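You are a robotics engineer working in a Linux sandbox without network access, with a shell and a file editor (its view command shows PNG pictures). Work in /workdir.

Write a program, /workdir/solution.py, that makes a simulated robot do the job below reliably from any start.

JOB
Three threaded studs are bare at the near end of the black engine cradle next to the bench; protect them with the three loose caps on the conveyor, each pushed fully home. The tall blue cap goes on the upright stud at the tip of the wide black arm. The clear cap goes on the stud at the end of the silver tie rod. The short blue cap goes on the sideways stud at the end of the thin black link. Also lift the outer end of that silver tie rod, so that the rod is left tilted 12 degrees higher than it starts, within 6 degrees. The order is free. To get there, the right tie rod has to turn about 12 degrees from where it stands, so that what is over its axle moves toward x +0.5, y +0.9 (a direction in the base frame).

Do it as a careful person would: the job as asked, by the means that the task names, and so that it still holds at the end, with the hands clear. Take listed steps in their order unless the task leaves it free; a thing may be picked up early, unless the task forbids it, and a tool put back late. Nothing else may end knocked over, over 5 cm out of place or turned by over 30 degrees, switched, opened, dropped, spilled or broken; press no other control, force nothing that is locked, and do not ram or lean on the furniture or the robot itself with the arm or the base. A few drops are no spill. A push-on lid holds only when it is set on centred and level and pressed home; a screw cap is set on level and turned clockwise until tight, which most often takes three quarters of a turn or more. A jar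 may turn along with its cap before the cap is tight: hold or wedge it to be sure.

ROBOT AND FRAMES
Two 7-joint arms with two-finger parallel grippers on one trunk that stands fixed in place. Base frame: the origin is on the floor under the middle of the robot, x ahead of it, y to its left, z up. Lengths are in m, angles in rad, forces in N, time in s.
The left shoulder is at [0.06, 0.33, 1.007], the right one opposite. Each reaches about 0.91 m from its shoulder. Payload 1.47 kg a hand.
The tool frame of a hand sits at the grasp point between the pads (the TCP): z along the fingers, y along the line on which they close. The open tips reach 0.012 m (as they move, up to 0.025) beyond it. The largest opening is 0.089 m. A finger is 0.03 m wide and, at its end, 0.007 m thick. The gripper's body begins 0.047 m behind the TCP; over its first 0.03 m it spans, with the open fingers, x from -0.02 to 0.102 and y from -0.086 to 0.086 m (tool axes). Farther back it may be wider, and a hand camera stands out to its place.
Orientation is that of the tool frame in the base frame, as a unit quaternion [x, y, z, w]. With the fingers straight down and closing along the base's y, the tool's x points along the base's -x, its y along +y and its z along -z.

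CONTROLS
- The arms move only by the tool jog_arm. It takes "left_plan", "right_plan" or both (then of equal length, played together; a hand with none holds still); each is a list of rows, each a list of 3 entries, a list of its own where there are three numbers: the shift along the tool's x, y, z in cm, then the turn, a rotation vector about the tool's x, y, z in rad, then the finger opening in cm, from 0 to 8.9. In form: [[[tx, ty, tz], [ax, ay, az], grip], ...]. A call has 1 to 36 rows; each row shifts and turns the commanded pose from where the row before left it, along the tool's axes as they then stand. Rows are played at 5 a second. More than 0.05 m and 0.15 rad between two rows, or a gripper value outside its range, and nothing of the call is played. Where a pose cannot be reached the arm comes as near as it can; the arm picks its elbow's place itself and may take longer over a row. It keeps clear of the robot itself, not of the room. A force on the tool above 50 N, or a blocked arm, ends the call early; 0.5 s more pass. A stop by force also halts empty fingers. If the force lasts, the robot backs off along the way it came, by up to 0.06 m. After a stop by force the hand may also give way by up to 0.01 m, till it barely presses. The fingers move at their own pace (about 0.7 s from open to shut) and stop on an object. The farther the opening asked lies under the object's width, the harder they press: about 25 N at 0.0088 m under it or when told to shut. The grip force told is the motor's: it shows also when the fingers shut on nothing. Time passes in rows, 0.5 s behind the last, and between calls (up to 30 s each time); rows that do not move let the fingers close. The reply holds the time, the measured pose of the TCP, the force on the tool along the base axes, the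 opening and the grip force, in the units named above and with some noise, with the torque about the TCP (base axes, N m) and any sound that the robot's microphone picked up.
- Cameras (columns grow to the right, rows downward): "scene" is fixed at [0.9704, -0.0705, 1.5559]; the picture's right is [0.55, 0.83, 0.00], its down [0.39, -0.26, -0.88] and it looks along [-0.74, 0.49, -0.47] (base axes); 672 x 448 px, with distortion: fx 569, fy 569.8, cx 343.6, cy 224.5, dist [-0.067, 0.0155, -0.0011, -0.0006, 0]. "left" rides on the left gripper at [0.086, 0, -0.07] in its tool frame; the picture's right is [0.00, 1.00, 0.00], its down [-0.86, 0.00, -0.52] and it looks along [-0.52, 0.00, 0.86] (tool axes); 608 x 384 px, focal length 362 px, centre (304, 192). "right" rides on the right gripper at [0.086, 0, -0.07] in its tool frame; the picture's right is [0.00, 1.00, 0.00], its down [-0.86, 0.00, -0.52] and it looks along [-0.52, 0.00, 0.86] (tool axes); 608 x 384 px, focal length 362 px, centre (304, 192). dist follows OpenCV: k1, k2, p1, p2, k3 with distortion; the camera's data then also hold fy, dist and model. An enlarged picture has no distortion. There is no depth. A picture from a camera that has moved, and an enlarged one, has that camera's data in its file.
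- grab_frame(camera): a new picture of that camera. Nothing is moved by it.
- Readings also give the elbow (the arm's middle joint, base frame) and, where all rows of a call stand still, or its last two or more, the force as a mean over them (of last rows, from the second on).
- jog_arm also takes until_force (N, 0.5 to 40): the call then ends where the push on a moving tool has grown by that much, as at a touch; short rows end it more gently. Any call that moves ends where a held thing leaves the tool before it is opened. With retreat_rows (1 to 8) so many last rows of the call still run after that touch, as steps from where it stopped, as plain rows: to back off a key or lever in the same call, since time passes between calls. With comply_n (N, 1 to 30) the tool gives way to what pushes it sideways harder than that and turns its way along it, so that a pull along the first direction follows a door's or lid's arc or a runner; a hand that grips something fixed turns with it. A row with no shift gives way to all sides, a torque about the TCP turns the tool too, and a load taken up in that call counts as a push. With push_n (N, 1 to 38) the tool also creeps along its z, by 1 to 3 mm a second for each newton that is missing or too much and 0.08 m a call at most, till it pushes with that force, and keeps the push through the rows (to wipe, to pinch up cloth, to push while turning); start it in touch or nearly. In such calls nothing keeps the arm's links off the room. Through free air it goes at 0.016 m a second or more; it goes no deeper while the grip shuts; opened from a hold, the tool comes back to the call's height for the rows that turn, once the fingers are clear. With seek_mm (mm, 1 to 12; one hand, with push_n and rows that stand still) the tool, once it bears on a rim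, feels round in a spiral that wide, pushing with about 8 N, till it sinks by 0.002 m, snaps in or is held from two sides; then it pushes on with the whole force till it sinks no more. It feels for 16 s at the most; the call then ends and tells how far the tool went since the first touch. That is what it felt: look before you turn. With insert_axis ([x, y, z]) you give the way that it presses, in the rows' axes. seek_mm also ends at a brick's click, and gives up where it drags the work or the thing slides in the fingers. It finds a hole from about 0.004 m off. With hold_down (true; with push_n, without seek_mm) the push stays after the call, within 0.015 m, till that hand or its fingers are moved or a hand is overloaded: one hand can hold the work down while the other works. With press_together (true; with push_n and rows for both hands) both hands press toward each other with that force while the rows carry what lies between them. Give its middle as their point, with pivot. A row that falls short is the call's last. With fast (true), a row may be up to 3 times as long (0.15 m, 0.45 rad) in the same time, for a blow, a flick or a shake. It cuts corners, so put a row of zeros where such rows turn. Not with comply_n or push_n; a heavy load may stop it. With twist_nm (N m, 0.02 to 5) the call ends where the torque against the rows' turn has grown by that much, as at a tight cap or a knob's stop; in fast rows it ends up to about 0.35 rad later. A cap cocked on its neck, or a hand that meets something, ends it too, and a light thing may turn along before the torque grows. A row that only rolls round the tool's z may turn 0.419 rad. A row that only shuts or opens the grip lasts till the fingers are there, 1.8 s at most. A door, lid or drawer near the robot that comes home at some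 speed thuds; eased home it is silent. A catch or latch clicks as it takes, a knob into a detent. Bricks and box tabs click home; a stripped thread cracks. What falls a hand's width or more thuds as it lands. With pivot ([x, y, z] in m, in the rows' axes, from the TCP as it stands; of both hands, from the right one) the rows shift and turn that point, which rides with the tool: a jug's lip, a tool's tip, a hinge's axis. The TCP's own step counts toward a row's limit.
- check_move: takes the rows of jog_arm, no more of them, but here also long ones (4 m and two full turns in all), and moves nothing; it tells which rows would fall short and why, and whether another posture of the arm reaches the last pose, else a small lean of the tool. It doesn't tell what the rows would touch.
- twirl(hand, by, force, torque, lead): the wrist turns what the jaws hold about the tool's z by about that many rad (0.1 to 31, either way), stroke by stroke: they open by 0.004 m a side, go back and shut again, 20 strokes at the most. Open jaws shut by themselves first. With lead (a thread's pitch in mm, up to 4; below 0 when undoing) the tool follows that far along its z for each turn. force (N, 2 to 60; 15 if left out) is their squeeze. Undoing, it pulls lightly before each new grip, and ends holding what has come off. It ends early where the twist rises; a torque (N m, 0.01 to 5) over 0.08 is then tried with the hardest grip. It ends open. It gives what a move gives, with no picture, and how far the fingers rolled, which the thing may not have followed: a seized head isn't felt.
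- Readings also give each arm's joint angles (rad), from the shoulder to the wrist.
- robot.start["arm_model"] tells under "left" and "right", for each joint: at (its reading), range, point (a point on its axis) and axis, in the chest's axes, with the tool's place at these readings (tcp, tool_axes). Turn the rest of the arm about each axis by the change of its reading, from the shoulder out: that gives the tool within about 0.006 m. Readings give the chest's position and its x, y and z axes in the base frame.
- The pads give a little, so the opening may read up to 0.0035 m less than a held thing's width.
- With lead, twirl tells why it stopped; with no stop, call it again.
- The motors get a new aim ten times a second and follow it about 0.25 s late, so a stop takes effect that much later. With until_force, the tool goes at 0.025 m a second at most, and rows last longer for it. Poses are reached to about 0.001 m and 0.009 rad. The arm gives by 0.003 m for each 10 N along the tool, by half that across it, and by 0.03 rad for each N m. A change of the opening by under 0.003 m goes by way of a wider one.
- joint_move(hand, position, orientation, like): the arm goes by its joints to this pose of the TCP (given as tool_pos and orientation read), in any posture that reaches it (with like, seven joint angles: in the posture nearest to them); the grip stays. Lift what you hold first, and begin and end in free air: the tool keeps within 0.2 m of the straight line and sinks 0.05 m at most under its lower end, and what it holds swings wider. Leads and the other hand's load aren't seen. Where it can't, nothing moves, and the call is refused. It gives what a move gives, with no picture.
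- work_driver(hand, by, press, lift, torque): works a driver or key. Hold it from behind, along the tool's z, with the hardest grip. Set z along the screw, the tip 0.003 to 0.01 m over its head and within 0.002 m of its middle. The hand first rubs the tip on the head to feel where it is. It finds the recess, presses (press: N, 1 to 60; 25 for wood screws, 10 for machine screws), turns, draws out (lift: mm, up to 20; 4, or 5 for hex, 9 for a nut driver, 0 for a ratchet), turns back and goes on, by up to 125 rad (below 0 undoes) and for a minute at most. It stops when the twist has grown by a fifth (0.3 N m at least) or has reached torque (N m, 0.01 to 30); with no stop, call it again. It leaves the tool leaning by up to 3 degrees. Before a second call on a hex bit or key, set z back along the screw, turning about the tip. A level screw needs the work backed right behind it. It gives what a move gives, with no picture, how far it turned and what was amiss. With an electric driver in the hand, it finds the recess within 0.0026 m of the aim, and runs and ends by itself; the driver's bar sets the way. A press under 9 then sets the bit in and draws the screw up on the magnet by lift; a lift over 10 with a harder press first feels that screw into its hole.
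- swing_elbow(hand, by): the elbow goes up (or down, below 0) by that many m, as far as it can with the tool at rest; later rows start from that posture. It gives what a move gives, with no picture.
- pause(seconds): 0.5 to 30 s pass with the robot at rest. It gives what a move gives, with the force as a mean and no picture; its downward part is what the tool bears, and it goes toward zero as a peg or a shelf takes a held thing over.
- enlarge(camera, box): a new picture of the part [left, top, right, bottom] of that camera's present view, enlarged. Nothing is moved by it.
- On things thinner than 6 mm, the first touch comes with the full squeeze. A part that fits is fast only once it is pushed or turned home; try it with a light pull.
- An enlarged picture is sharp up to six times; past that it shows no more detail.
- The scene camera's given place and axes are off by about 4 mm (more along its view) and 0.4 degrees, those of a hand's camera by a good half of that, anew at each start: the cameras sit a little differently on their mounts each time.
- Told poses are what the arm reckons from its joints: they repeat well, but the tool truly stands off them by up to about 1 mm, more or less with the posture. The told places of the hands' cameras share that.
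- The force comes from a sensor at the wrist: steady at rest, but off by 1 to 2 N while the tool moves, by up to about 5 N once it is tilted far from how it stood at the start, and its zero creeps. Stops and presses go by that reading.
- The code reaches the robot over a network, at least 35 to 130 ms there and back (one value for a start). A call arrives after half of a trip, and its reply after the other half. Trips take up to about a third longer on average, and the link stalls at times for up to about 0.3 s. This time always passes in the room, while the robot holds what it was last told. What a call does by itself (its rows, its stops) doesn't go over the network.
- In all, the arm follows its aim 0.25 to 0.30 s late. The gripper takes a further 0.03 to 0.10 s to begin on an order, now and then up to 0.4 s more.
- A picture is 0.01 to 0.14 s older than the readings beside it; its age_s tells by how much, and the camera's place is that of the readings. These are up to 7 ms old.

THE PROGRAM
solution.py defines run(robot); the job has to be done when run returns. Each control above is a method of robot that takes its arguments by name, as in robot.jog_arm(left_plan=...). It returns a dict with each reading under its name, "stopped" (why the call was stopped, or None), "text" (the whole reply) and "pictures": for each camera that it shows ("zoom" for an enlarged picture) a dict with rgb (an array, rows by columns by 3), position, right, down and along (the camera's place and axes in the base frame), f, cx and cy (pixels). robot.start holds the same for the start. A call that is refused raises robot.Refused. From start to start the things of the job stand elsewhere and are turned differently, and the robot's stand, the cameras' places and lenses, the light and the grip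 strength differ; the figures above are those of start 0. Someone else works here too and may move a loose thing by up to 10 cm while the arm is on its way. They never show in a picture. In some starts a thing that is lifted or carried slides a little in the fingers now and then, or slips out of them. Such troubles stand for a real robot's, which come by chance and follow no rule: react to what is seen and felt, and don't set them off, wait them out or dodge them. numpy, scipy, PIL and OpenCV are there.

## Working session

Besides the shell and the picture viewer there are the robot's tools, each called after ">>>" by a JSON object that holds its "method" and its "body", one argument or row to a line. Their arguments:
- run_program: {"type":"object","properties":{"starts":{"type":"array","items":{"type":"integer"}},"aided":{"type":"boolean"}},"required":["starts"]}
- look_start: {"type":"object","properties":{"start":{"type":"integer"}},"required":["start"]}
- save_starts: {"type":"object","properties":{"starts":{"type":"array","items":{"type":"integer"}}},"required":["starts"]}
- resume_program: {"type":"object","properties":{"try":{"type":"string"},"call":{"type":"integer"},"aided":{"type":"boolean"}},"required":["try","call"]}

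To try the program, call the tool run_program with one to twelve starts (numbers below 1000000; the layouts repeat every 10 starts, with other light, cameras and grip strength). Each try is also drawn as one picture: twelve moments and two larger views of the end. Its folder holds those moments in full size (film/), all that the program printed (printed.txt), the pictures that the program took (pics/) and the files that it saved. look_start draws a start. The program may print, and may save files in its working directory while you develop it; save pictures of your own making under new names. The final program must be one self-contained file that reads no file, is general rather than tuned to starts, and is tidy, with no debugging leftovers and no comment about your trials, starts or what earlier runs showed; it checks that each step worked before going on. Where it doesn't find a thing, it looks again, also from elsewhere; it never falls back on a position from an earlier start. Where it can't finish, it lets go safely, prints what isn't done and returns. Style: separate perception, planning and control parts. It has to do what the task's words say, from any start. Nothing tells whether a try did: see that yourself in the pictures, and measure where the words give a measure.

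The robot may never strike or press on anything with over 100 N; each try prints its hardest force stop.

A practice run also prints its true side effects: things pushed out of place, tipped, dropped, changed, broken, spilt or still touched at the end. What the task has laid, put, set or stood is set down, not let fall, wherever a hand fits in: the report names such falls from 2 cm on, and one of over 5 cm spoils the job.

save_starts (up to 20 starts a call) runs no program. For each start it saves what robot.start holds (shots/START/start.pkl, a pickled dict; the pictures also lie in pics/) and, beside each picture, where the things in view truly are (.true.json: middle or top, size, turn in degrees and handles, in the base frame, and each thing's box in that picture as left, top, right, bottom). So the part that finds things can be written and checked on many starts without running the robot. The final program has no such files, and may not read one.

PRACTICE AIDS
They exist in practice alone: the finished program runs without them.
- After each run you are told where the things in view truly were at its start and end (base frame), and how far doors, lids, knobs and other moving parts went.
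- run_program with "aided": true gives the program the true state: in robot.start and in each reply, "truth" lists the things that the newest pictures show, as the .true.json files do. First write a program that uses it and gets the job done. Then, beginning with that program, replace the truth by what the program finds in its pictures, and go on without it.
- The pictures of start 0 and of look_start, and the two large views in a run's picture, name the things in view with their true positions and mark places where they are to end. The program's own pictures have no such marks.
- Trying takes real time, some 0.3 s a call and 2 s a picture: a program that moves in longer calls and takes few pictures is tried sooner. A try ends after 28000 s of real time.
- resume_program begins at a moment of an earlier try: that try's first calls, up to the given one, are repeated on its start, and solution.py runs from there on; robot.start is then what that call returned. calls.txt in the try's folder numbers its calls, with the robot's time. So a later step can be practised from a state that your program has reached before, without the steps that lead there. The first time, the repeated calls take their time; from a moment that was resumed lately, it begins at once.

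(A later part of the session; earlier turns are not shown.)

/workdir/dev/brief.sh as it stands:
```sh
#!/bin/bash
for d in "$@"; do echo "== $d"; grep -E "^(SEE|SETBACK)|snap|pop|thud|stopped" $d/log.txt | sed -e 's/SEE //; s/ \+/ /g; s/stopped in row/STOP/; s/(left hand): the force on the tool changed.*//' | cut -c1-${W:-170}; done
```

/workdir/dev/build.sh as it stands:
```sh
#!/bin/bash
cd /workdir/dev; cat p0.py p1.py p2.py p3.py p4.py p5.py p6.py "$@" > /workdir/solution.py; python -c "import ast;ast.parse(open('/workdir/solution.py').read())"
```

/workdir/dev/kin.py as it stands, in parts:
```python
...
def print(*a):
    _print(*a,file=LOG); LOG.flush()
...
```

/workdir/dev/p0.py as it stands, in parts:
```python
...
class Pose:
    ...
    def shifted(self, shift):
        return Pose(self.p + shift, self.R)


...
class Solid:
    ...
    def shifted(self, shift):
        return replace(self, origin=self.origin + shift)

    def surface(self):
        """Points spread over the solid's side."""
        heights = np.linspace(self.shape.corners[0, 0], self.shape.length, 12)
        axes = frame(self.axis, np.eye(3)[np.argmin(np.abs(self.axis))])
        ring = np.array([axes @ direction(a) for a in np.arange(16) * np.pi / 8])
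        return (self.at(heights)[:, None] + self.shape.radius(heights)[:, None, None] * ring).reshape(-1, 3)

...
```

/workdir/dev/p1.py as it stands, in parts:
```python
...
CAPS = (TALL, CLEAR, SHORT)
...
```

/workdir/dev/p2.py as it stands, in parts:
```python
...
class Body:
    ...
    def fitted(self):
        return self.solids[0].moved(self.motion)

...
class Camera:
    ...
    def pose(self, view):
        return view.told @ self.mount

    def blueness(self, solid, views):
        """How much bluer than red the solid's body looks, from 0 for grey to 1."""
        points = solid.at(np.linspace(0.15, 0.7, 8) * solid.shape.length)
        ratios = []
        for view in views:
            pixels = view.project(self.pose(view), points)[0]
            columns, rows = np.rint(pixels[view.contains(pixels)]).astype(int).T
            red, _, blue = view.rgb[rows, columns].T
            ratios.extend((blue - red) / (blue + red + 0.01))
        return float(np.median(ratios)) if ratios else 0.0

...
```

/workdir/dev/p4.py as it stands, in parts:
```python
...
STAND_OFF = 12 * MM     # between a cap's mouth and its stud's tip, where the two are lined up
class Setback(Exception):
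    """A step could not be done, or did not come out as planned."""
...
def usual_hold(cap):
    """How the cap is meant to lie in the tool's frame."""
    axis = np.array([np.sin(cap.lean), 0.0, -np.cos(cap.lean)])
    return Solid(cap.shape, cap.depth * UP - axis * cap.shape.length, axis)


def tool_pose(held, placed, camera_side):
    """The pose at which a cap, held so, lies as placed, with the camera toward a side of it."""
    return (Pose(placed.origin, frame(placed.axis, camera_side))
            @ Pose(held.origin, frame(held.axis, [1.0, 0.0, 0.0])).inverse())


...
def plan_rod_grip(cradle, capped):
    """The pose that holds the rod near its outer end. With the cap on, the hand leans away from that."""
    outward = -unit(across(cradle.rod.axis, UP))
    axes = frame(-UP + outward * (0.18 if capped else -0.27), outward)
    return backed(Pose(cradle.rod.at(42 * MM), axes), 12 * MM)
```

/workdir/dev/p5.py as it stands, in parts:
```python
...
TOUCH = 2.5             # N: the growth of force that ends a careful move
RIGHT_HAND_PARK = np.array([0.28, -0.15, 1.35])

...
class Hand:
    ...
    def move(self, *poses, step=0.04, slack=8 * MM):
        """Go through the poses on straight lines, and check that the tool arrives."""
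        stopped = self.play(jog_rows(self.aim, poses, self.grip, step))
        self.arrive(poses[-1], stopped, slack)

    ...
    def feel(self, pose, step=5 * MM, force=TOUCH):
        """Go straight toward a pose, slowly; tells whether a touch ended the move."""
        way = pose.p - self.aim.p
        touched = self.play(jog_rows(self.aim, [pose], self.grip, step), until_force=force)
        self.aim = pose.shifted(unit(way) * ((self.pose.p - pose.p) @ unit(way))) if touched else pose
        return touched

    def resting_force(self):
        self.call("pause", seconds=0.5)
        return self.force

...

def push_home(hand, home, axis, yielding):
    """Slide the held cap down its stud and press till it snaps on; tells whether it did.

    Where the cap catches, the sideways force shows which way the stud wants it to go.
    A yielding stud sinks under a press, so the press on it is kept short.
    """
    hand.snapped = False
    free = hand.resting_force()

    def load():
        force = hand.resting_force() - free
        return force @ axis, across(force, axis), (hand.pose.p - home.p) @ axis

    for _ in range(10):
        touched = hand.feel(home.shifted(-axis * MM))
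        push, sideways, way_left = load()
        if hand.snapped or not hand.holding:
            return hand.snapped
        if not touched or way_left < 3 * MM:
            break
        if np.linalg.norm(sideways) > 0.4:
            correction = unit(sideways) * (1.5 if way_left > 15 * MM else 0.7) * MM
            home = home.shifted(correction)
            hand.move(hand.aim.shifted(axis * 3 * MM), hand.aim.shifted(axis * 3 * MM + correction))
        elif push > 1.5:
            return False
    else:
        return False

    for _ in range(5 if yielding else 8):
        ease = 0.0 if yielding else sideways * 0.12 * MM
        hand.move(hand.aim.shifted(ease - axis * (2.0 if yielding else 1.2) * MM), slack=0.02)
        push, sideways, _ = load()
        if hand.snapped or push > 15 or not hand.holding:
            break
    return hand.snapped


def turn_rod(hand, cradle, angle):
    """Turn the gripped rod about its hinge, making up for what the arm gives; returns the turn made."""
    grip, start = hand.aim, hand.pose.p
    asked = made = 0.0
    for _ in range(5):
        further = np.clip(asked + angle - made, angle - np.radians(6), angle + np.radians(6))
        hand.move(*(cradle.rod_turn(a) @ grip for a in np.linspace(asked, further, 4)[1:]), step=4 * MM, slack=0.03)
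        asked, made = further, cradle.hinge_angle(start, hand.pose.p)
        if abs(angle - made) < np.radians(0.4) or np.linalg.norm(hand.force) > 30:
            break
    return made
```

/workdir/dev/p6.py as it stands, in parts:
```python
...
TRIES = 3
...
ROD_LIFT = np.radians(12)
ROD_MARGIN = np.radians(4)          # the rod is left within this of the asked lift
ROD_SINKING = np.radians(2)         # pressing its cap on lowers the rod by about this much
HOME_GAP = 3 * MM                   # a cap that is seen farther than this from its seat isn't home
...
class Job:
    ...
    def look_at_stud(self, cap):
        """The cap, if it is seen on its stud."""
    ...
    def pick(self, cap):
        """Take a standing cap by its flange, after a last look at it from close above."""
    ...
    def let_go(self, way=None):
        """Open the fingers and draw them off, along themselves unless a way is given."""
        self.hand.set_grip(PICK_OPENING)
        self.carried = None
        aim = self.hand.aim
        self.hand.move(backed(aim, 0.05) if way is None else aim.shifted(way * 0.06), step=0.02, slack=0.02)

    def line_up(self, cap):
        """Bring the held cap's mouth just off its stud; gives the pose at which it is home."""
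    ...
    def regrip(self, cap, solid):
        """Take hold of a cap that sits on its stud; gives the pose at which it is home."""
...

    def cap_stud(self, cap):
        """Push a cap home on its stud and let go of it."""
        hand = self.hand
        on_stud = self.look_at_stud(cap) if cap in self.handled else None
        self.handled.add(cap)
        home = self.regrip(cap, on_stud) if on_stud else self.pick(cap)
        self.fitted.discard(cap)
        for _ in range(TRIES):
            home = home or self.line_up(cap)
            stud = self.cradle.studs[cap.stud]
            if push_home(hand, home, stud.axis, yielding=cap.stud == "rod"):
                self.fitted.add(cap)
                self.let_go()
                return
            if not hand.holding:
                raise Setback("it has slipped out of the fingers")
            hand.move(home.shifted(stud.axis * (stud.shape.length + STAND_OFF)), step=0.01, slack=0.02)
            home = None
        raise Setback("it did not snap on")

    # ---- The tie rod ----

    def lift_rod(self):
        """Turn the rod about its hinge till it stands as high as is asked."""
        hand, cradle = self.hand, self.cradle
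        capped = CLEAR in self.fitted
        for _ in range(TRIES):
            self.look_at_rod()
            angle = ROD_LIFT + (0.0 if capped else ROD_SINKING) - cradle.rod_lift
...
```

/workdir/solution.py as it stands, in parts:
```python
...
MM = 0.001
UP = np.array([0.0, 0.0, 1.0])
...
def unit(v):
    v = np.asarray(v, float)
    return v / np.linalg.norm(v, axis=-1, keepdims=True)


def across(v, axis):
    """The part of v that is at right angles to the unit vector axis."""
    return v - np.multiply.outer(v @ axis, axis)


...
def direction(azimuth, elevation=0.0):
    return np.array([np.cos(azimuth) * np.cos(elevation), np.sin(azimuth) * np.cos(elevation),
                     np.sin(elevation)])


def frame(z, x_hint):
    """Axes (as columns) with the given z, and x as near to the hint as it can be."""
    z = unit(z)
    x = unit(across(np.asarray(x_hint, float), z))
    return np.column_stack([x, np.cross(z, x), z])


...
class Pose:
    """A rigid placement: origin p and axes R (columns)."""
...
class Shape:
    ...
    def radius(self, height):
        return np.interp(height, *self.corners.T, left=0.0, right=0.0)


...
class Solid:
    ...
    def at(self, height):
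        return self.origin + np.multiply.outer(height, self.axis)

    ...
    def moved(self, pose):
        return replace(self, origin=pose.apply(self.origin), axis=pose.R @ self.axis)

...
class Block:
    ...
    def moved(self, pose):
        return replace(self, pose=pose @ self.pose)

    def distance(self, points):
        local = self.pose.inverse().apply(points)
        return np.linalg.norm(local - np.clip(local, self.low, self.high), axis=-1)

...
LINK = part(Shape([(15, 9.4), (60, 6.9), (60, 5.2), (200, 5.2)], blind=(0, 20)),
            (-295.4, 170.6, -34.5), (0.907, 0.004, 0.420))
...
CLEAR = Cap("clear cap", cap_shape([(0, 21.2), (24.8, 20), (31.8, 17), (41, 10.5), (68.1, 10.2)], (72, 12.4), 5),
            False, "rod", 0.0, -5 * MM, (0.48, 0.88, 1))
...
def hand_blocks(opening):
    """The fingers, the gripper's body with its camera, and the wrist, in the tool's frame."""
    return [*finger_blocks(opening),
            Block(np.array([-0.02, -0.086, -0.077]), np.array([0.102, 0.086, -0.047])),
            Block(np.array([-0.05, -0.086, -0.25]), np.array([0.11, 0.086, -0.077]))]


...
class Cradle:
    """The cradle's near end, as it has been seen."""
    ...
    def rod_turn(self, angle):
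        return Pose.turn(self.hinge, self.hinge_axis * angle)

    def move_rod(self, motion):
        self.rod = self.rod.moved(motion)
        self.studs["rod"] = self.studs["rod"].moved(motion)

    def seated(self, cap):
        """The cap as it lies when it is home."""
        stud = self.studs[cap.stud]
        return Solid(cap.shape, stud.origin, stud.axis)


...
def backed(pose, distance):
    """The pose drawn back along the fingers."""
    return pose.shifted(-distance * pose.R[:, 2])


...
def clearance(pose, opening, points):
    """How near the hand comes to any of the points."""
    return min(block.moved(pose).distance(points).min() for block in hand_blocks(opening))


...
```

View /tmp/m.png

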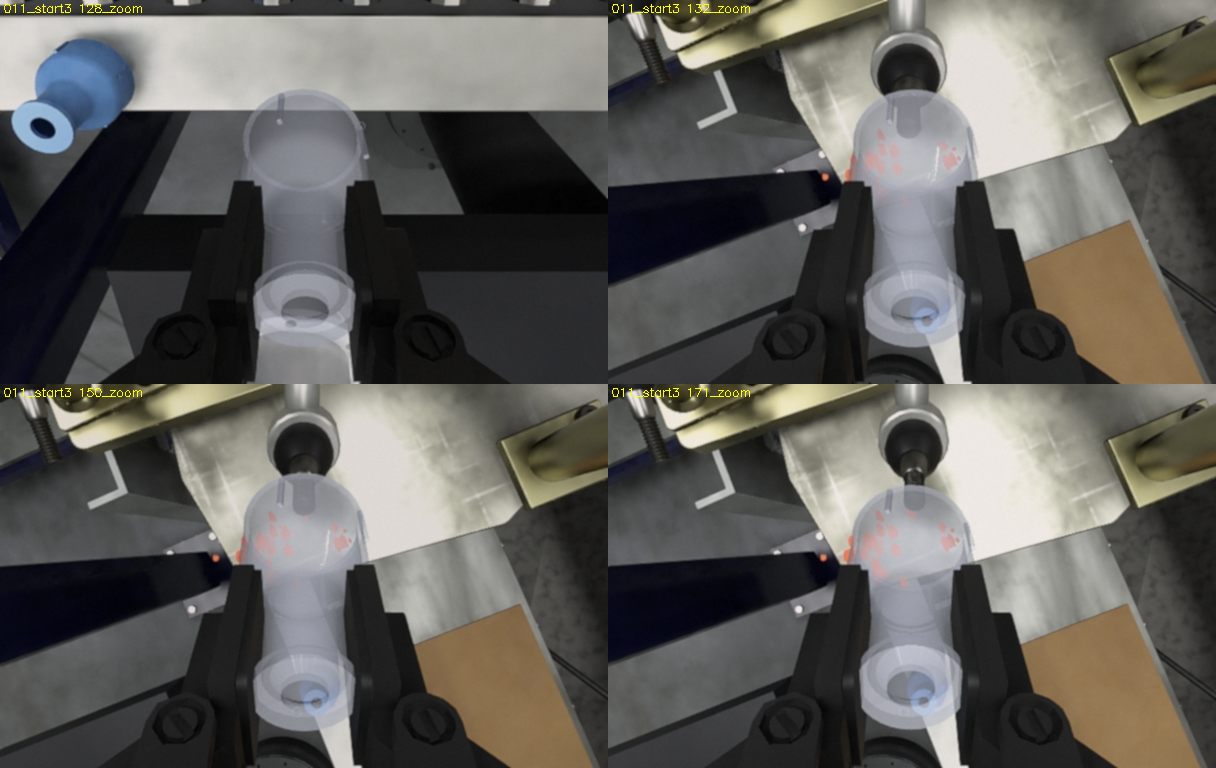

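```bash
cd /workdir/dev; ./build.sh; cat > /tmp/c1.py <<'E'
import sys; sys.path.insert(0,'/workdir')
from solution import *
def pts(s):
    h=np.linspace(s.shape.corners[0,0],s.shape.length,60); ax=frame(s.axis,[0,1,.3])
    ring=np.array([ax@direction(a) for a in np.arange(16)*np.pi/8])
    return (s.at(h)[:,None]+s.shape.radius(h)[:,None,None]*ring).reshape(-1,3)
def grip(cr,lean,at=42):
    outward=-unit(across(cr.rod.axis,UP))
    return backed(Pose(cr.rod.at(at*MM),frame(-UP+outward*lean,outward)),12*MM)
def mk(l):
    cr=Cradle(Pose(np.array([.575,.533,1.027]))); cr.move_rod(cr.rod_turn(np.radians(l))); return cr
cr=mk(5.7); g=grip(cr,.18); print(g.p)
link=pts(LINK.moved(cr.pose))
for d in (0,0.018,0.04):
    print(d,[round(1000*b.moved(backed(g,d)).distance(link).min(),1) for b in hand_blocks(.05)])
for l in (0,4,8,12,18):
  cr=mk(l)
  for base,at in((-.27,42),(-.15,42),(-.1,42),(-.1,36),(-.05,36)):
    g=grip(cr,base+np.radians(l),at)
    print(l,base,at,'link',[round(1000*min(clearance(backed(g,d),o,link) for d in(0,.02,.04,.06))) for o in(.05,.036)],'cap',round(1000*clearance(g,.018,pts(cr.seated(CLEAR)))),'stud',round(1000*clearance(g,.018,pts(cr.studs['rod']))))
E
python /tmp/c1.py
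```

```text
[0.42591669 0.64001738 0.9892851 ]
0 [np.float64(70.1), np.float64(101.3), np.float64(52.8), np.float64(87.4), np.float64(36.9), np.float64(76.1), np.float64(12.5), np.float64(56.1), np.float64(0.0), np.float64(0.0)]
0.018 [np.float64(55.6), np.float64(87.4), np.float64(39.1), np.float64(74.0), np.float64(24.6), np.float64(63.6), np.float64(12.2), np.float64(46.9), np.float64(8.3), np.float64(0.0)]
0.04 [np.float64(39.0), np.float64(71.1), np.float64(25.2), np.float64(59.1), np.float64(17.0), np.float64(50.7), np.float64(13.2), np.float64(40.8), np.float64(19.8), np.float64(14.5)]
0 -0.27 42 link [13, 13] cap 0 stud 7
0 -0.15 42 link [2, 2] cap 4 stud 6
0 -0.1 42 link [0, 0] cap 7 stud 5
0 -0.1 36 link [0, 0] cap 5 stud 1
0 -0.05 36 link [0, 0] cap 9 stud 1
4 -0.27 42 link [17, 17] cap 0 stud 7
4 -0.15 42 link [9, 9] cap 4 stud 6
4 -0.1 42 link [4, 4] cap 7 stud 5
4 -0.1 36 link [7, 7] cap 5 stud 1
4 -0.05 36 link [2, 2] cap 9 stud 1
8 -0.27 42 link [25, 25] cap 0 stud 7
8 -0.15 42 link [16, 16] cap 4 stud 6
8 -0.1 42 link [11, 11] cap 8 stud 5
8 -0.1 36 link [13, 13] cap 5 stud 1
8 -0.05 36 link [8, 8] cap 8 stud 1
12 -0.27 42 link [33, 33] cap 0 stud 7
12 -0.15 42 link [22, 22] cap 4 stud 6
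12 -0.1 42 link [17, 17] cap 8 stud 5
12 -0.1 36 link [20, 20] cap 5 stud 1
12 -0.05 36 link [15, 15] cap 8 stud 1
18 -0.27 42 link [40, 41] cap 0 stud 7
18 -0.15 42 link [30, 30] cap 4 stud 6
18 -0.1 42 link [25, 25] cap 7 stud 5
18 -0.1 36 link [28, 28] cap 5 stud 1
18 -0.05 36 link [24, 24] cap 8 stud 1
```

```bash
cd /workdir/dev; cat > /tmp/c2.py <<'E'
exec(open('/tmp/c1.py').read().split("cr=mk(5.7)")[0])
for l in (0,13):
  cr=mk(l)
  obst={'link':pts(LINK.moved(cr.pose)),'rod':pts(cr.rod),**{'stud '+k:pts(s) for k,s in cr.studs.items()},**{c.name:pts(cr.seated(c)) for c in CAPS}}
  for cap in CAPS:
    seated,stud=cr.seated(cap),cr.studs[cap.stud]
    home=tool_pose(usual_hold(cap),seated,np.array(cap.camera_side,float))
    ready=home.shifted(stud.axis*(stud.shape.length+STAND_OFF))
    path=[home.shifted(stud.axis*d) for d in np.arange(0,.08,.01)]+[ready.shifted(UP*h) for h in np.arange(0,.2,.02)]+[backed(home,d) for d in (.02,.05)]+[backed(home,.05).shifted(UP*h) for h in np.arange(0,.2,.02)]
    print(l,cap.name,{k:round(1000*min(clearance(p,.05,v) for p in path)) for k,v in obst.items()})
E
python /tmp/c2.py
```

```text
0 tall blue cap {'link': 142, 'rod': 182, 'stud arm': 20, 'stud rod': 180, 'stud link': 303, 'tall blue cap': 13, 'clear cap': 170, 'short blue cap': 299}
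0 clear cap {'link': 105, 'rod': 57, 'stud arm': 71, 'stud rod': 20, 'stud link': 97, 'tall blue cap': 64, 'clear cap': 13, 'short blue cap': 98}
0 short blue cap {'link': 33, 'rod': 90, 'stud arm': 207, 'stud rod': 43, 'stud link': 20, 'tall blue cap': 201, 'clear cap': 32, 'short blue cap': 14}
13 tall blue cap {'link': 142, 'rod': 163, 'stud arm': 20, 'stud rod': 164, 'stud link': 303, 'tall blue cap': 13, 'clear cap': 154, 'short blue cap': 299}
13 clear cap {'link': 114, 'rod': 57, 'stud arm': 81, 'stud rod': 20, 'stud link': 122, 'tall blue cap': 71, 'clear cap': 13, 'short blue cap': 120}
13 short blue cap {'link': 33, 'rod': 53, 'stud arm': 207, 'stud rod': 31, 'stud link': 20, 'tall blue cap': 201, 'clear cap': 23, 'short blue cap': 14}
```

```bash
cd /workdir/dev; python - <<'E'
import re
def sub(f,a,b):
    s=open(f).read(); assert s.count(a)==1,(f,a[:40],s.count(a)); open(f,'w').write(s.replace(a,b))
sub('p2.py','''        points = solid.at(np.linspace(0.15, 0.7, 8) * solid.shape.length)
''','''        points = 0.7 * solid.surface() + 0.3 * solid.at(solid.shape.length / 4)
        points = points[(points - solid.origin) @ solid.axis < 0.6 * solid.shape.length]
''')
sub('p4.py','''    """The pose that holds the rod near its outer end. With the cap on, the hand leans away from that."""
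    outward = -unit(across(cradle.rod.axis, UP))
    axes = frame(-UP + outward * (0.18 if capped else -0.27), outward)
    return backed(Pose(cradle.rod.at(42 * MM), axes), 12 * MM)
''','''    """The pose that holds the rod near its outer end, leaning away from the link as far as a cap allows."""
    outward = -unit(across(cradle.rod.axis, UP))
    lean = (0.16 if capped else 0.27) - cradle.rod_lift
    return backed(Pose(cradle.rod.at(42 * MM), frame(-UP - outward * lean, outward)), 14 * MM)
''')
s=open('p5.py').read()
a=s.index('def push_home'); b=s.index('def turn_rod')
s=s[:a]+'''def push_home(hand, home, axis, yielding):
    """Slide the held cap down its stud and press it till it snaps on; tells whether it did.

    Where the cap catches, the sideways force shows which way the stud wants it to go.
    A yielding stud only sinks under a slow press, so its cap goes the last way in one stroke.
    """
    hand.snapped = False
    free = hand.resting_force()
    gap = STROKE if yielding else -MM

    def load():
        force = hand.resting_force() - free
        return force @ axis, across(force, axis)

    for _ in range(10):
        touched = hand.feel(home.shifted(axis * gap))
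        push, sideways = load()
        way_left = (hand.pose.p - home.p) @ axis
        if hand.snapped or not hand.holding:
            return hand.snapped
        if not touched or way_left < gap + 4 * MM:
            break
        if np.linalg.norm(sideways) > 0.4:
            correction = unit(sideways) * (1.5 if way_left > 15 * MM else 0.7) * MM
            home = home.shifted(correction)
            hand.move(hand.aim.shifted(axis * 3 * MM), hand.aim.shifted(axis * 3 * MM + correction))
        elif push > 1.5:
            return False
    else:
        return False

    if yielding:
        hand.move(home.shifted(-axis * 3.5 * MM), slack=0.02)
        hand.resting_force()
        return hand.snapped
    for _ in range(8):
        hand.move(hand.aim.shifted((sideways * 0.12 - axis * 1.2) * MM), slack=0.02)
        push, sideways = load()
        if hand.snapped or push > 15 or not hand.holding:
            break
    return hand.snapped


'''+s[b:]
s=s.replace('''RIGHT_HAND_PARK =''','''STROKE = 18 * MM        # the last way of a cap onto a yielding stud
RIGHT_HAND_PARK =''')
open('p5.py','w').write(s)
sub('p6.py','ROD_SINKING = np.radians(2) ','ROD_SINKING = np.radians(1) ')
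s=open('p6.py').read()
a=s.index('    def cap_stud'); b=s.index('    # ---- The tie rod')
s=s[:a]+'''    def cap_stud(self, cap):
        """Push a cap home on its stud and let go of it."""
        hand, yielding = self.hand, cap.stud == "rod"
        on_stud = self.look_at_stud(cap) if cap in self.handled else None
        self.fitted.discard(cap)
        if yielding and not on_stud and self.cradle.rod_lift < ROD_LIFT - ROD_MARGIN / 2:
            self.lift_rod()
        self.handled.add(cap)
        home = self.regrip(cap, on_stud) if on_stud else self.pick(cap)
        for _ in range(1 if yielding else TRIES):
            home = home or self.line_up(cap)
            stud = self.cradle.studs[cap.stud]
            if push_home(hand, home, stud.axis, yielding):
                self.fitted.add(cap)
                self.let_go()
                return
            if not hand.holding:
                raise Setback("it has slipped out of the fingers")
            hand.move(home.shifted(stud.axis * (stud.shape.length + STAND_OFF)), step=0.01, slack=0.02)
            home = None
        raise Setback("it did not snap on")

'''+s[b:]
open('p6.py','w').write(s)
E
./build.sh dbg.py
```

```text
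(no output)
```

>>> {"method": "run_program", "body": {
  "starts": [3,7],
  "aided": true
}}

```text
start 3: the program ran to its end; ended at 272 s after 176 calls; force stops 0; side effects: none; picture: runs/013_start3/film.png
truly, at the start (base frame, m): right ball joint stud middle [0.575, 0.533, 1.043], turned to -0.0 degrees (shut -180.0, open 180.0); right tie rod stud middle [0.411, 0.598, 0.954], turned to 0.0 degrees (shut -180.0, open 180.0); right link stud middle [0.278, 0.683, 0.989], turned to 0.0 degrees (shut -180.0, open 180.0); right tie rod middle [0.443, 0.674, 0.98], turned to -0.1 degrees (shut 0.0, open 20.0); right stabiliser link middle [0.398, 0.704, 1.046], turned to -0.0 degrees (shut 0.0, open 70.0); right control arm middle [0.564, 0.725, 1.018], turned to -0.1 degrees (shut 0.0, open 14.0)
truly, at the end (base frame, m): right tie rod stud middle [0.402, 0.581, 1.0], turned to -0.0 degrees (shut -180.0, open 180.0); right link stud middle [0.278, 0.683, 0.989], turned to 0.0 degrees (shut -180.0, open 180.0); right tie rod middle [0.435, 0.659, 1.009], turned to 11.4 degrees (shut 0.0, open 20.0); tie rod cap middle [0.398, 0.567, 1.019], turned -22.0 degrees; ball joint cap middle [0.575, 0.533, 1.066], turned -90.0 degrees
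truly, parts that move: right ball joint stud turns from -180 (shut) to 180 (open) degrees: -0 at the start, -0 to -0 on the way, 0 at the end; right tie rod stud turns from -180 (shut) to 180 (open) degrees: 0 at the start, 0 to 0 on the way, -0 at the end; right link stud turns from -180 (shut) to 180 (open) degrees: 0 at the start, 0 to 0 on the way, 0 at the end; right tie rod turns from 0 (shut) to 20 (open) degrees: -0.1 at the start, -0.3 to 12.4 on the way, 11.4 at the end; right stabiliser link turns from 0 (shut) to 70 (open) degrees: -0 at the start, -0 to -0 on the way, 0 at the end; right control arm turns from 0 (shut) to 14 (open) degrees: -0.1 at the start, -0.1 to -0.1 on the way, -0.1 at the end
done: three caps are home, and the tie rod is 11.7 degrees higher

start 7: the program ran to its end; ended at 265 s after 172 calls; force stops 0; side effects: none; picture: runs/013_start7/film.png
truly, at the start (base frame, m): right ball joint stud middle [0.575, 0.483, 1.043], turned to -0.0 degrees (shut -180.0, open 180.0); right tie rod stud middle [0.411, 0.548, 0.954], turned to 0.0 degrees (shut -180.0, open 180.0); right link stud middle [0.278, 0.633, 0.989], turned to 0.0 degrees (shut -180.0, open 180.0); right tie rod middle [0.443, 0.624, 0.98], turned to -0.1 degrees (shut 0.0, open 20.0); right stabiliser link middle [0.398, 0.654, 1.046], turned to -0.0 degrees (shut 0.0, open 70.0)
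truly, at the end (base frame, m): right tie rod stud middle [0.402, 0.53, 1.001], turned to -0.0 degrees (shut -180.0, open 180.0); right link stud middle [0.278, 0.633, 0.989], turned to -0.0 degrees (shut -180.0, open 180.0); right tie rod middle [0.435, 0.608, 1.009], turned to 11.7 degrees (shut 0.0, open 20.0); tie rod cap middle [0.399, 0.517, 1.02], turned -22.0 degrees; ball joint cap middle [0.575, 0.483, 1.066], turned -90.0 degrees
truly, parts that move: right ball joint stud turns from -180 (shut) to 180 (open) degrees: -0 at the start, -0 to -0 on the way, 0 at the end; right tie rod stud turns from -180 (shut) to 180 (open) degrees: 0 at the start, 0 to 0 on the way, -0 at the end; right link stud turns from -180 (shut) to 180 (open) degrees: 0 at the start, 0 to 0 on the way, -0 at the end; right tie rod turns from 0 (shut) to 20 (open) degrees: -0.1 at the start, -0.2 to 12.8 on the way, 11.7 at the end; right stabiliser link turns from 0 (shut) to 70 (open) degrees: -0 at the start, -0 to -0 on the way, -0 at the end; right control arm turns from 0 (shut) to 14 (open) degrees: -0.1 at the start, -0.1 to -0.1 on the way, -0.1 at the end
done: three caps are home, and the tie rod is 12.0 degrees higher
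```

```bash
cd /workdir; dev/brief.sh runs/013_start3; grep -n "short" -A22 runs/013_start7/log.txt | sed -n '/line_up short/,/JOB inspect/p' | cut -c1-170 | head -30
```

```text
== runs/013_start3
locate_cradle [0.5768 0.5327 1.0223] -0.08 [0.5768 0.5327 1.0223] [ 0. -0. 1.] [0.4158 0.6078 0.9404] [-0.21 -0.694 0.689] [0.2816 0.6968 0.9859] [-0.078 -0.985 -0.151] s
measure_cradle [0.5754 0.5324 1.027 ] -0.02 [0.5754 0.5324 1.027 ] [ 0.001 -0.003 1. ] [0.4149 0.6073 0.945 ] [-0.207 -0.694 0.689] [0.2805 0.6959 0.9905] [-0.076 -0.987 
locate_standing_cap tall blue cap [0.3275 0.2197 0.7752] [0. 0. 1.] sup [0.76, 0.76, 0.46, 0.46, 0.43, 0.4, 0.38, 0.44, 0.24, 0.77] 1.7s
locate_standing_cap clear cap [0.3269 0.3194 0.7751] [0. 0. 1.] sup [0.53, 0.67, 0.67, 0.53, 0.38, 0.33, 0.31, 0.33, 0.3, 0.67] 1.8s
locate_standing_cap short blue cap [0.327 0.4198 0.7753] [0. 0. 1.] sup [0.79, 0.79, 0.53, 0.42, 0.79, 0.42, 0.53, 0.37, 0.46, 0.37] 1.6s
confirm_cap tall blue cap [0.3275 0.2202 0.775 ] [0. 0. 1.] sup [0.89, 0.89] 0.2s
measure_held_cap tall blue cap [ 0.0003 -0.001 0.0738] [-0.009 0.012 -1. ] sup [0.85, 0.85, 0.63, 0.63] 0.4s
measure_held_cap tall blue cap [ 0.0011 -0.0006 0.0737] [-0.013 0.004 -1. ] sup [0.89, 0.89, 0.85, 0.88] 0.5s
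 62 t109.5 jog_a17u [0.5756 0.5314 1.1018] F [0.3 0.1 0.5] w 0.0216 STOP 17 
 66 t113.2 jog_a1 [0.5755 0.5321 1.1004] F [0.3 0.9 3.2] w 0.0216 snap -0.2 b[0.575,0.533,1.066]0 s[0.327,0.42,0.799]0 t[0.327,0.32,0.811]0
measure_rod True sup [0.81] lift -0.3 0.1s
measure_rod True sup [0.81] lift 12.5 0.3s
confirm_cap clear cap [0.3278 0.3202 0.775 ] [0. 0. 1.] sup [0.9, 0.9] 0.2s
measure_held_cap clear cap [ 0.0002 -0.0009 0.0666] [-0.003 0.005 -1. ] sup [0.83, 0.83, 0.79, 0.75] 0.9s
measure_held_cap clear cap [ 0.0007 -0.0001 0.067 ] [-0.005 0.004 -1. ] sup [0.87, 0.87, 0.85, 0.86] 0.5s
 119 t186.8 jog_a1 [0.3942 0.5501 1.0454] F [-0.8 -1.1 1. ] w 0.0227 snap 11.8 t[0.398,0.567,1.02]35 b[0.575,0.533,1.066]0 s[0.327,0.42,0.799]0
confirm_cap short blue cap [0.3277 0.4208 0.7759] [0. 0. 1.] sup [0.92, 0.92] 0.2s
measure_held_cap short blue cap [-0.0372 0.0005 0.0451] [ 0.762 -0.015 -0.648] sup [0.84, 0.83, 0.84, 0.79] 0.3s
measure_held_cap short blue cap [-0.0383 -0.0005 0.0444] [ 0.774 -0.001 -0.633] sup [0.82, 0.68, 0.6, 0.7] 0.2s
 140 t218.9 jog_a15u [0.2745 0.6322 0.9917] F [-1.5 -0.2 -0.1] w 0.0208 STOP 15 
 143 t222.0 jog_a2u [0.2745 0.6307 0.9911] F [-1.4 -0.8 0.6] w 0.0208 STOP 2 
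 146 t225.5 jog_a3u [0.2745 0.6376 0.9921] F [ 0.9 2.6 -1.9] w 0.0208 snap STOP 3 
locate_cap_on_stud tall blue cap [0.5749 0.532 1.0279] [0.005 0.003 1. ] sup [0.88, 0.88, 0.88] lift 12.5 0.5s
measure_rod clear cap True sup [0.74] lift 11.7 0.2s
locate_cap_on_stud clear cap [0.4045 0.5872 0.9897] [-0.142 -0.561 0.815] sup [0.72, 0.72, 0.73] lift 11.7 0.5s
locate_cap_on_stud short blue cap [0.2805 0.6953 0.9914] [-0.078 -0.984 -0.16 ] sup [0.76, 0.76, 0.48] lift 11.7 0.4s
167:JOB line_up short blue cap
168-  129 t199.5 enlarge 
169:SEE measure_held_cap short blue cap [-0.0386  0.0006  0.0457] [ 0.763 -0.013 -0.646] sup [0.86, 0.4, 0.86, 0.86]  0.4s
170-  130 t202.2 jog_a8 [0.3278 0.3585 1.1976] F [-0.2  0.1 -0.2] w 0.0207    12.0 s[0.328,0.371,1.164]1 t[0.399,0.516,1.021]35 b[0.575,0.483,1.066]0
171-  131 t207.2 joint0 [0.2712 0.5162 1.1975] F [ 0.   0.  -0.3] w 0.0207 [-0.7 -1.   0.3  2.4 -0.5  1.3 -2.1]   12.0 s[0.274,0.552,1.192]99 t[0.399,0.516,1.021]35 b[0.5
172-  132 t209.0 jog_a6 [0.2705 0.5155 0.9823] F [ 0.1  0.2 -0.3] w 0.0207    12.0 s[0.274,0.551,0.977]99 t[0.399,0.516,1.021]35 b[0.575,0.483,1.066]0
173-  133 t209.0 enlarge 
174:SEE measure_held_cap short blue cap [-0.0366 -0.0005  0.0443] [ 0.773  0.001 -0.635] sup [0.74, 0.57, 0.57, 0.6]  0.6s
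175-  134 t210.3 jog_a1 [0.2718 0.5186 0.9838] F [ 0.1 -0.2 -0.3] w 0.0207    12.0 s[0.274,0.555,0.978]98 t[0.399,0.516,1.021]35 b[0.575,0.483,1.066]0
176-  135 t210.3 enlarge 
177:SEE measure_held_cap short blue cap [-0.0388 -0.0006  0.0455] [ 0.772  0.001 -0.635] sup [0.75, 0.73, 0.75, 0.79]  0.4s
178-  136 t211.5 jog_a1 [0.271  0.5162 0.9833] F [ 0.1  0.1 -0.2] w 0.0207    12.0 s[0.273,0.552,0.977]98 t[0.399,0.516,1.021]35 b[0.575,0.483,1.066]0
179-  137 t212.6 pause0 [0.2711 0.5163 0.9834] F [ 0.1  0.  -0.2] w 0.0207    12.0 s[0.273,0.552,0.977]98 t[0.399,0.516,1.021]35 b[0.575,0.483,1.066]0
180-  138 t216.2 jog_a15u [0.2758 0.5786 0.9921] F [-0.2  0.1 -0.3] w 0.0207   stopped in row 15 (left hand): the force on the tool changed 11.9 s[0.278,0.615,0.986]98 t[
181-  139 t217.3 pause0 [0.2759 0.5786 0.9922] F [-0.2  0.2 -0.3] w 0.0207    11.9 s[0.278,0.615,0.986]98 t[0.399,0.516,1.021]35 b[0.575,0.483,1.066]0
182-  140 t218.4 jog_a2u [0.2755 0.5813 0.9928] F [-0.6  0.1 -0.3] w 0.0207   stopped in row 2 (left hand): the force on the tool changed  11.9 s[0.278,0.617,0.986]98 t[0
183-  141 t219.4 pause0 [0.2755 0.5813 0.9927] F [-0.2  0.1 -0.4] w 0.0207    11.8 s[0.278,0.617,0.986]98 t[0.399,0.517,1.021]35 b[0.575,0.483,1.066]0
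184-  142 t220.6 jog_a1u [0.2753 0.5857 0.9926] F [-1.5  2.4 -0.9] w 0.0207  snap stopped in row 1 (left hand): the force on the tool changed  11.8 s[0.278,0.622,0.987]99
185-  143 t221.6 pause0 [0.2753 0.5857 0.9927] F [-2.2  2.2 -1.4] w 0.0207    11.7 s[0.278,0.622,0.987]99 t[0.399,0.517,1.02]35 b[0.575,0.483,1.066]0
186-JOB let_go
187-  144 t222.6 jog_a1 [0.2762 0.5845 0.9936] F [ 0.1  0.  -0.1] w 0.0496    11.7 s[0.278,0.622,0.987]99 t[0.399,0.517,1.02]35 b[0.575,0.483,1.066]0
188-  145 t224.0 jog_a3 [0.2738 0.5473 1.0271] F [ 0.   0.1 -0.2] w 0.0496    11.7 s[0.278,0.622,0.987]99 t[0.399,0.517,1.02]35 b[0.575,0.483,1.066]0
189-JOB inspect
```

View /workdir/runs/013_start3/film.png

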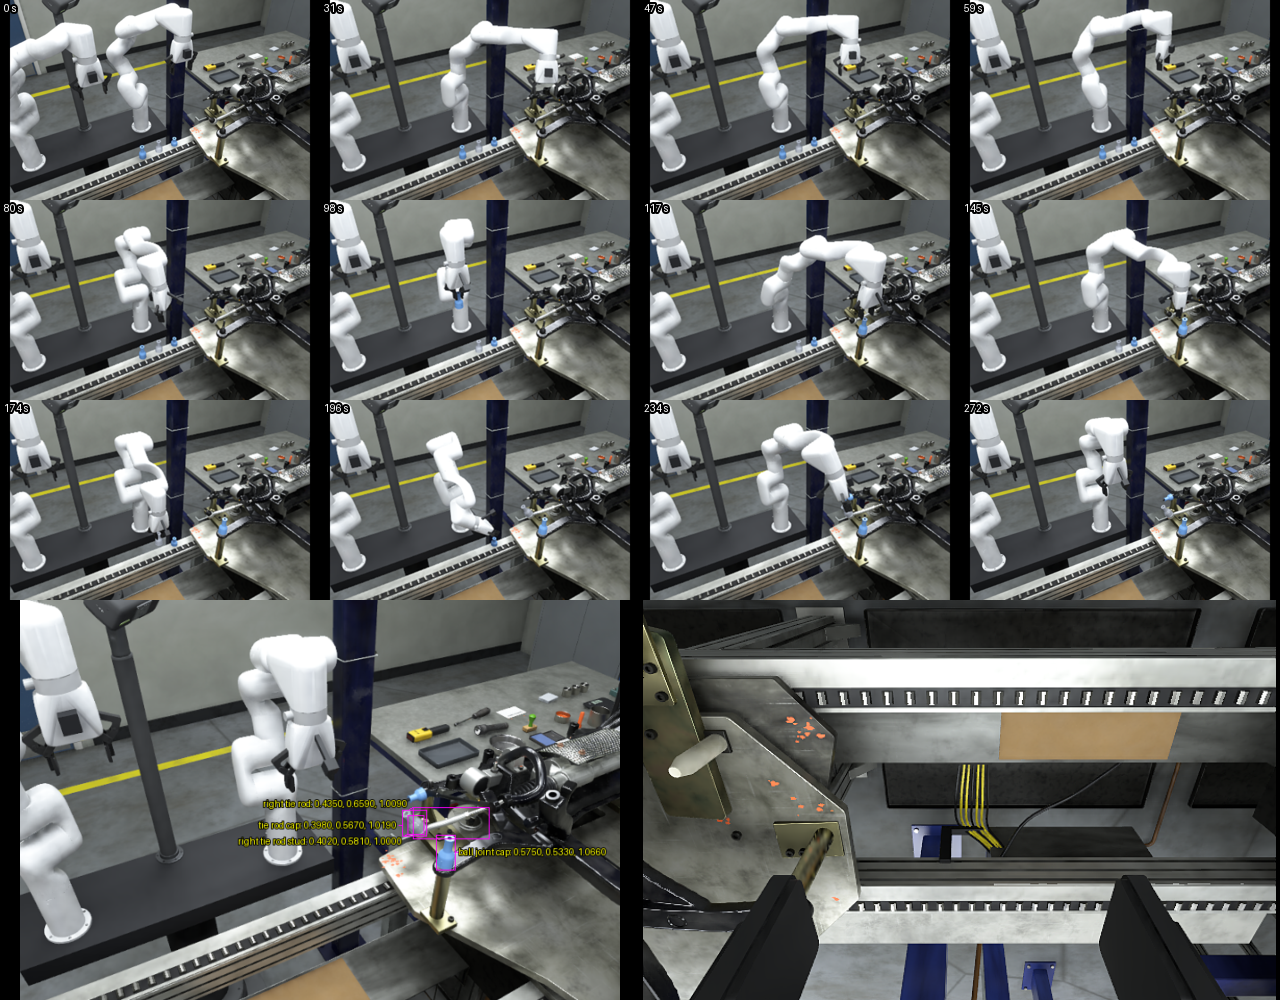

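```bash
cd /workdir; cp solution.py dev/sol_013.py
```

```text
(no output)
```

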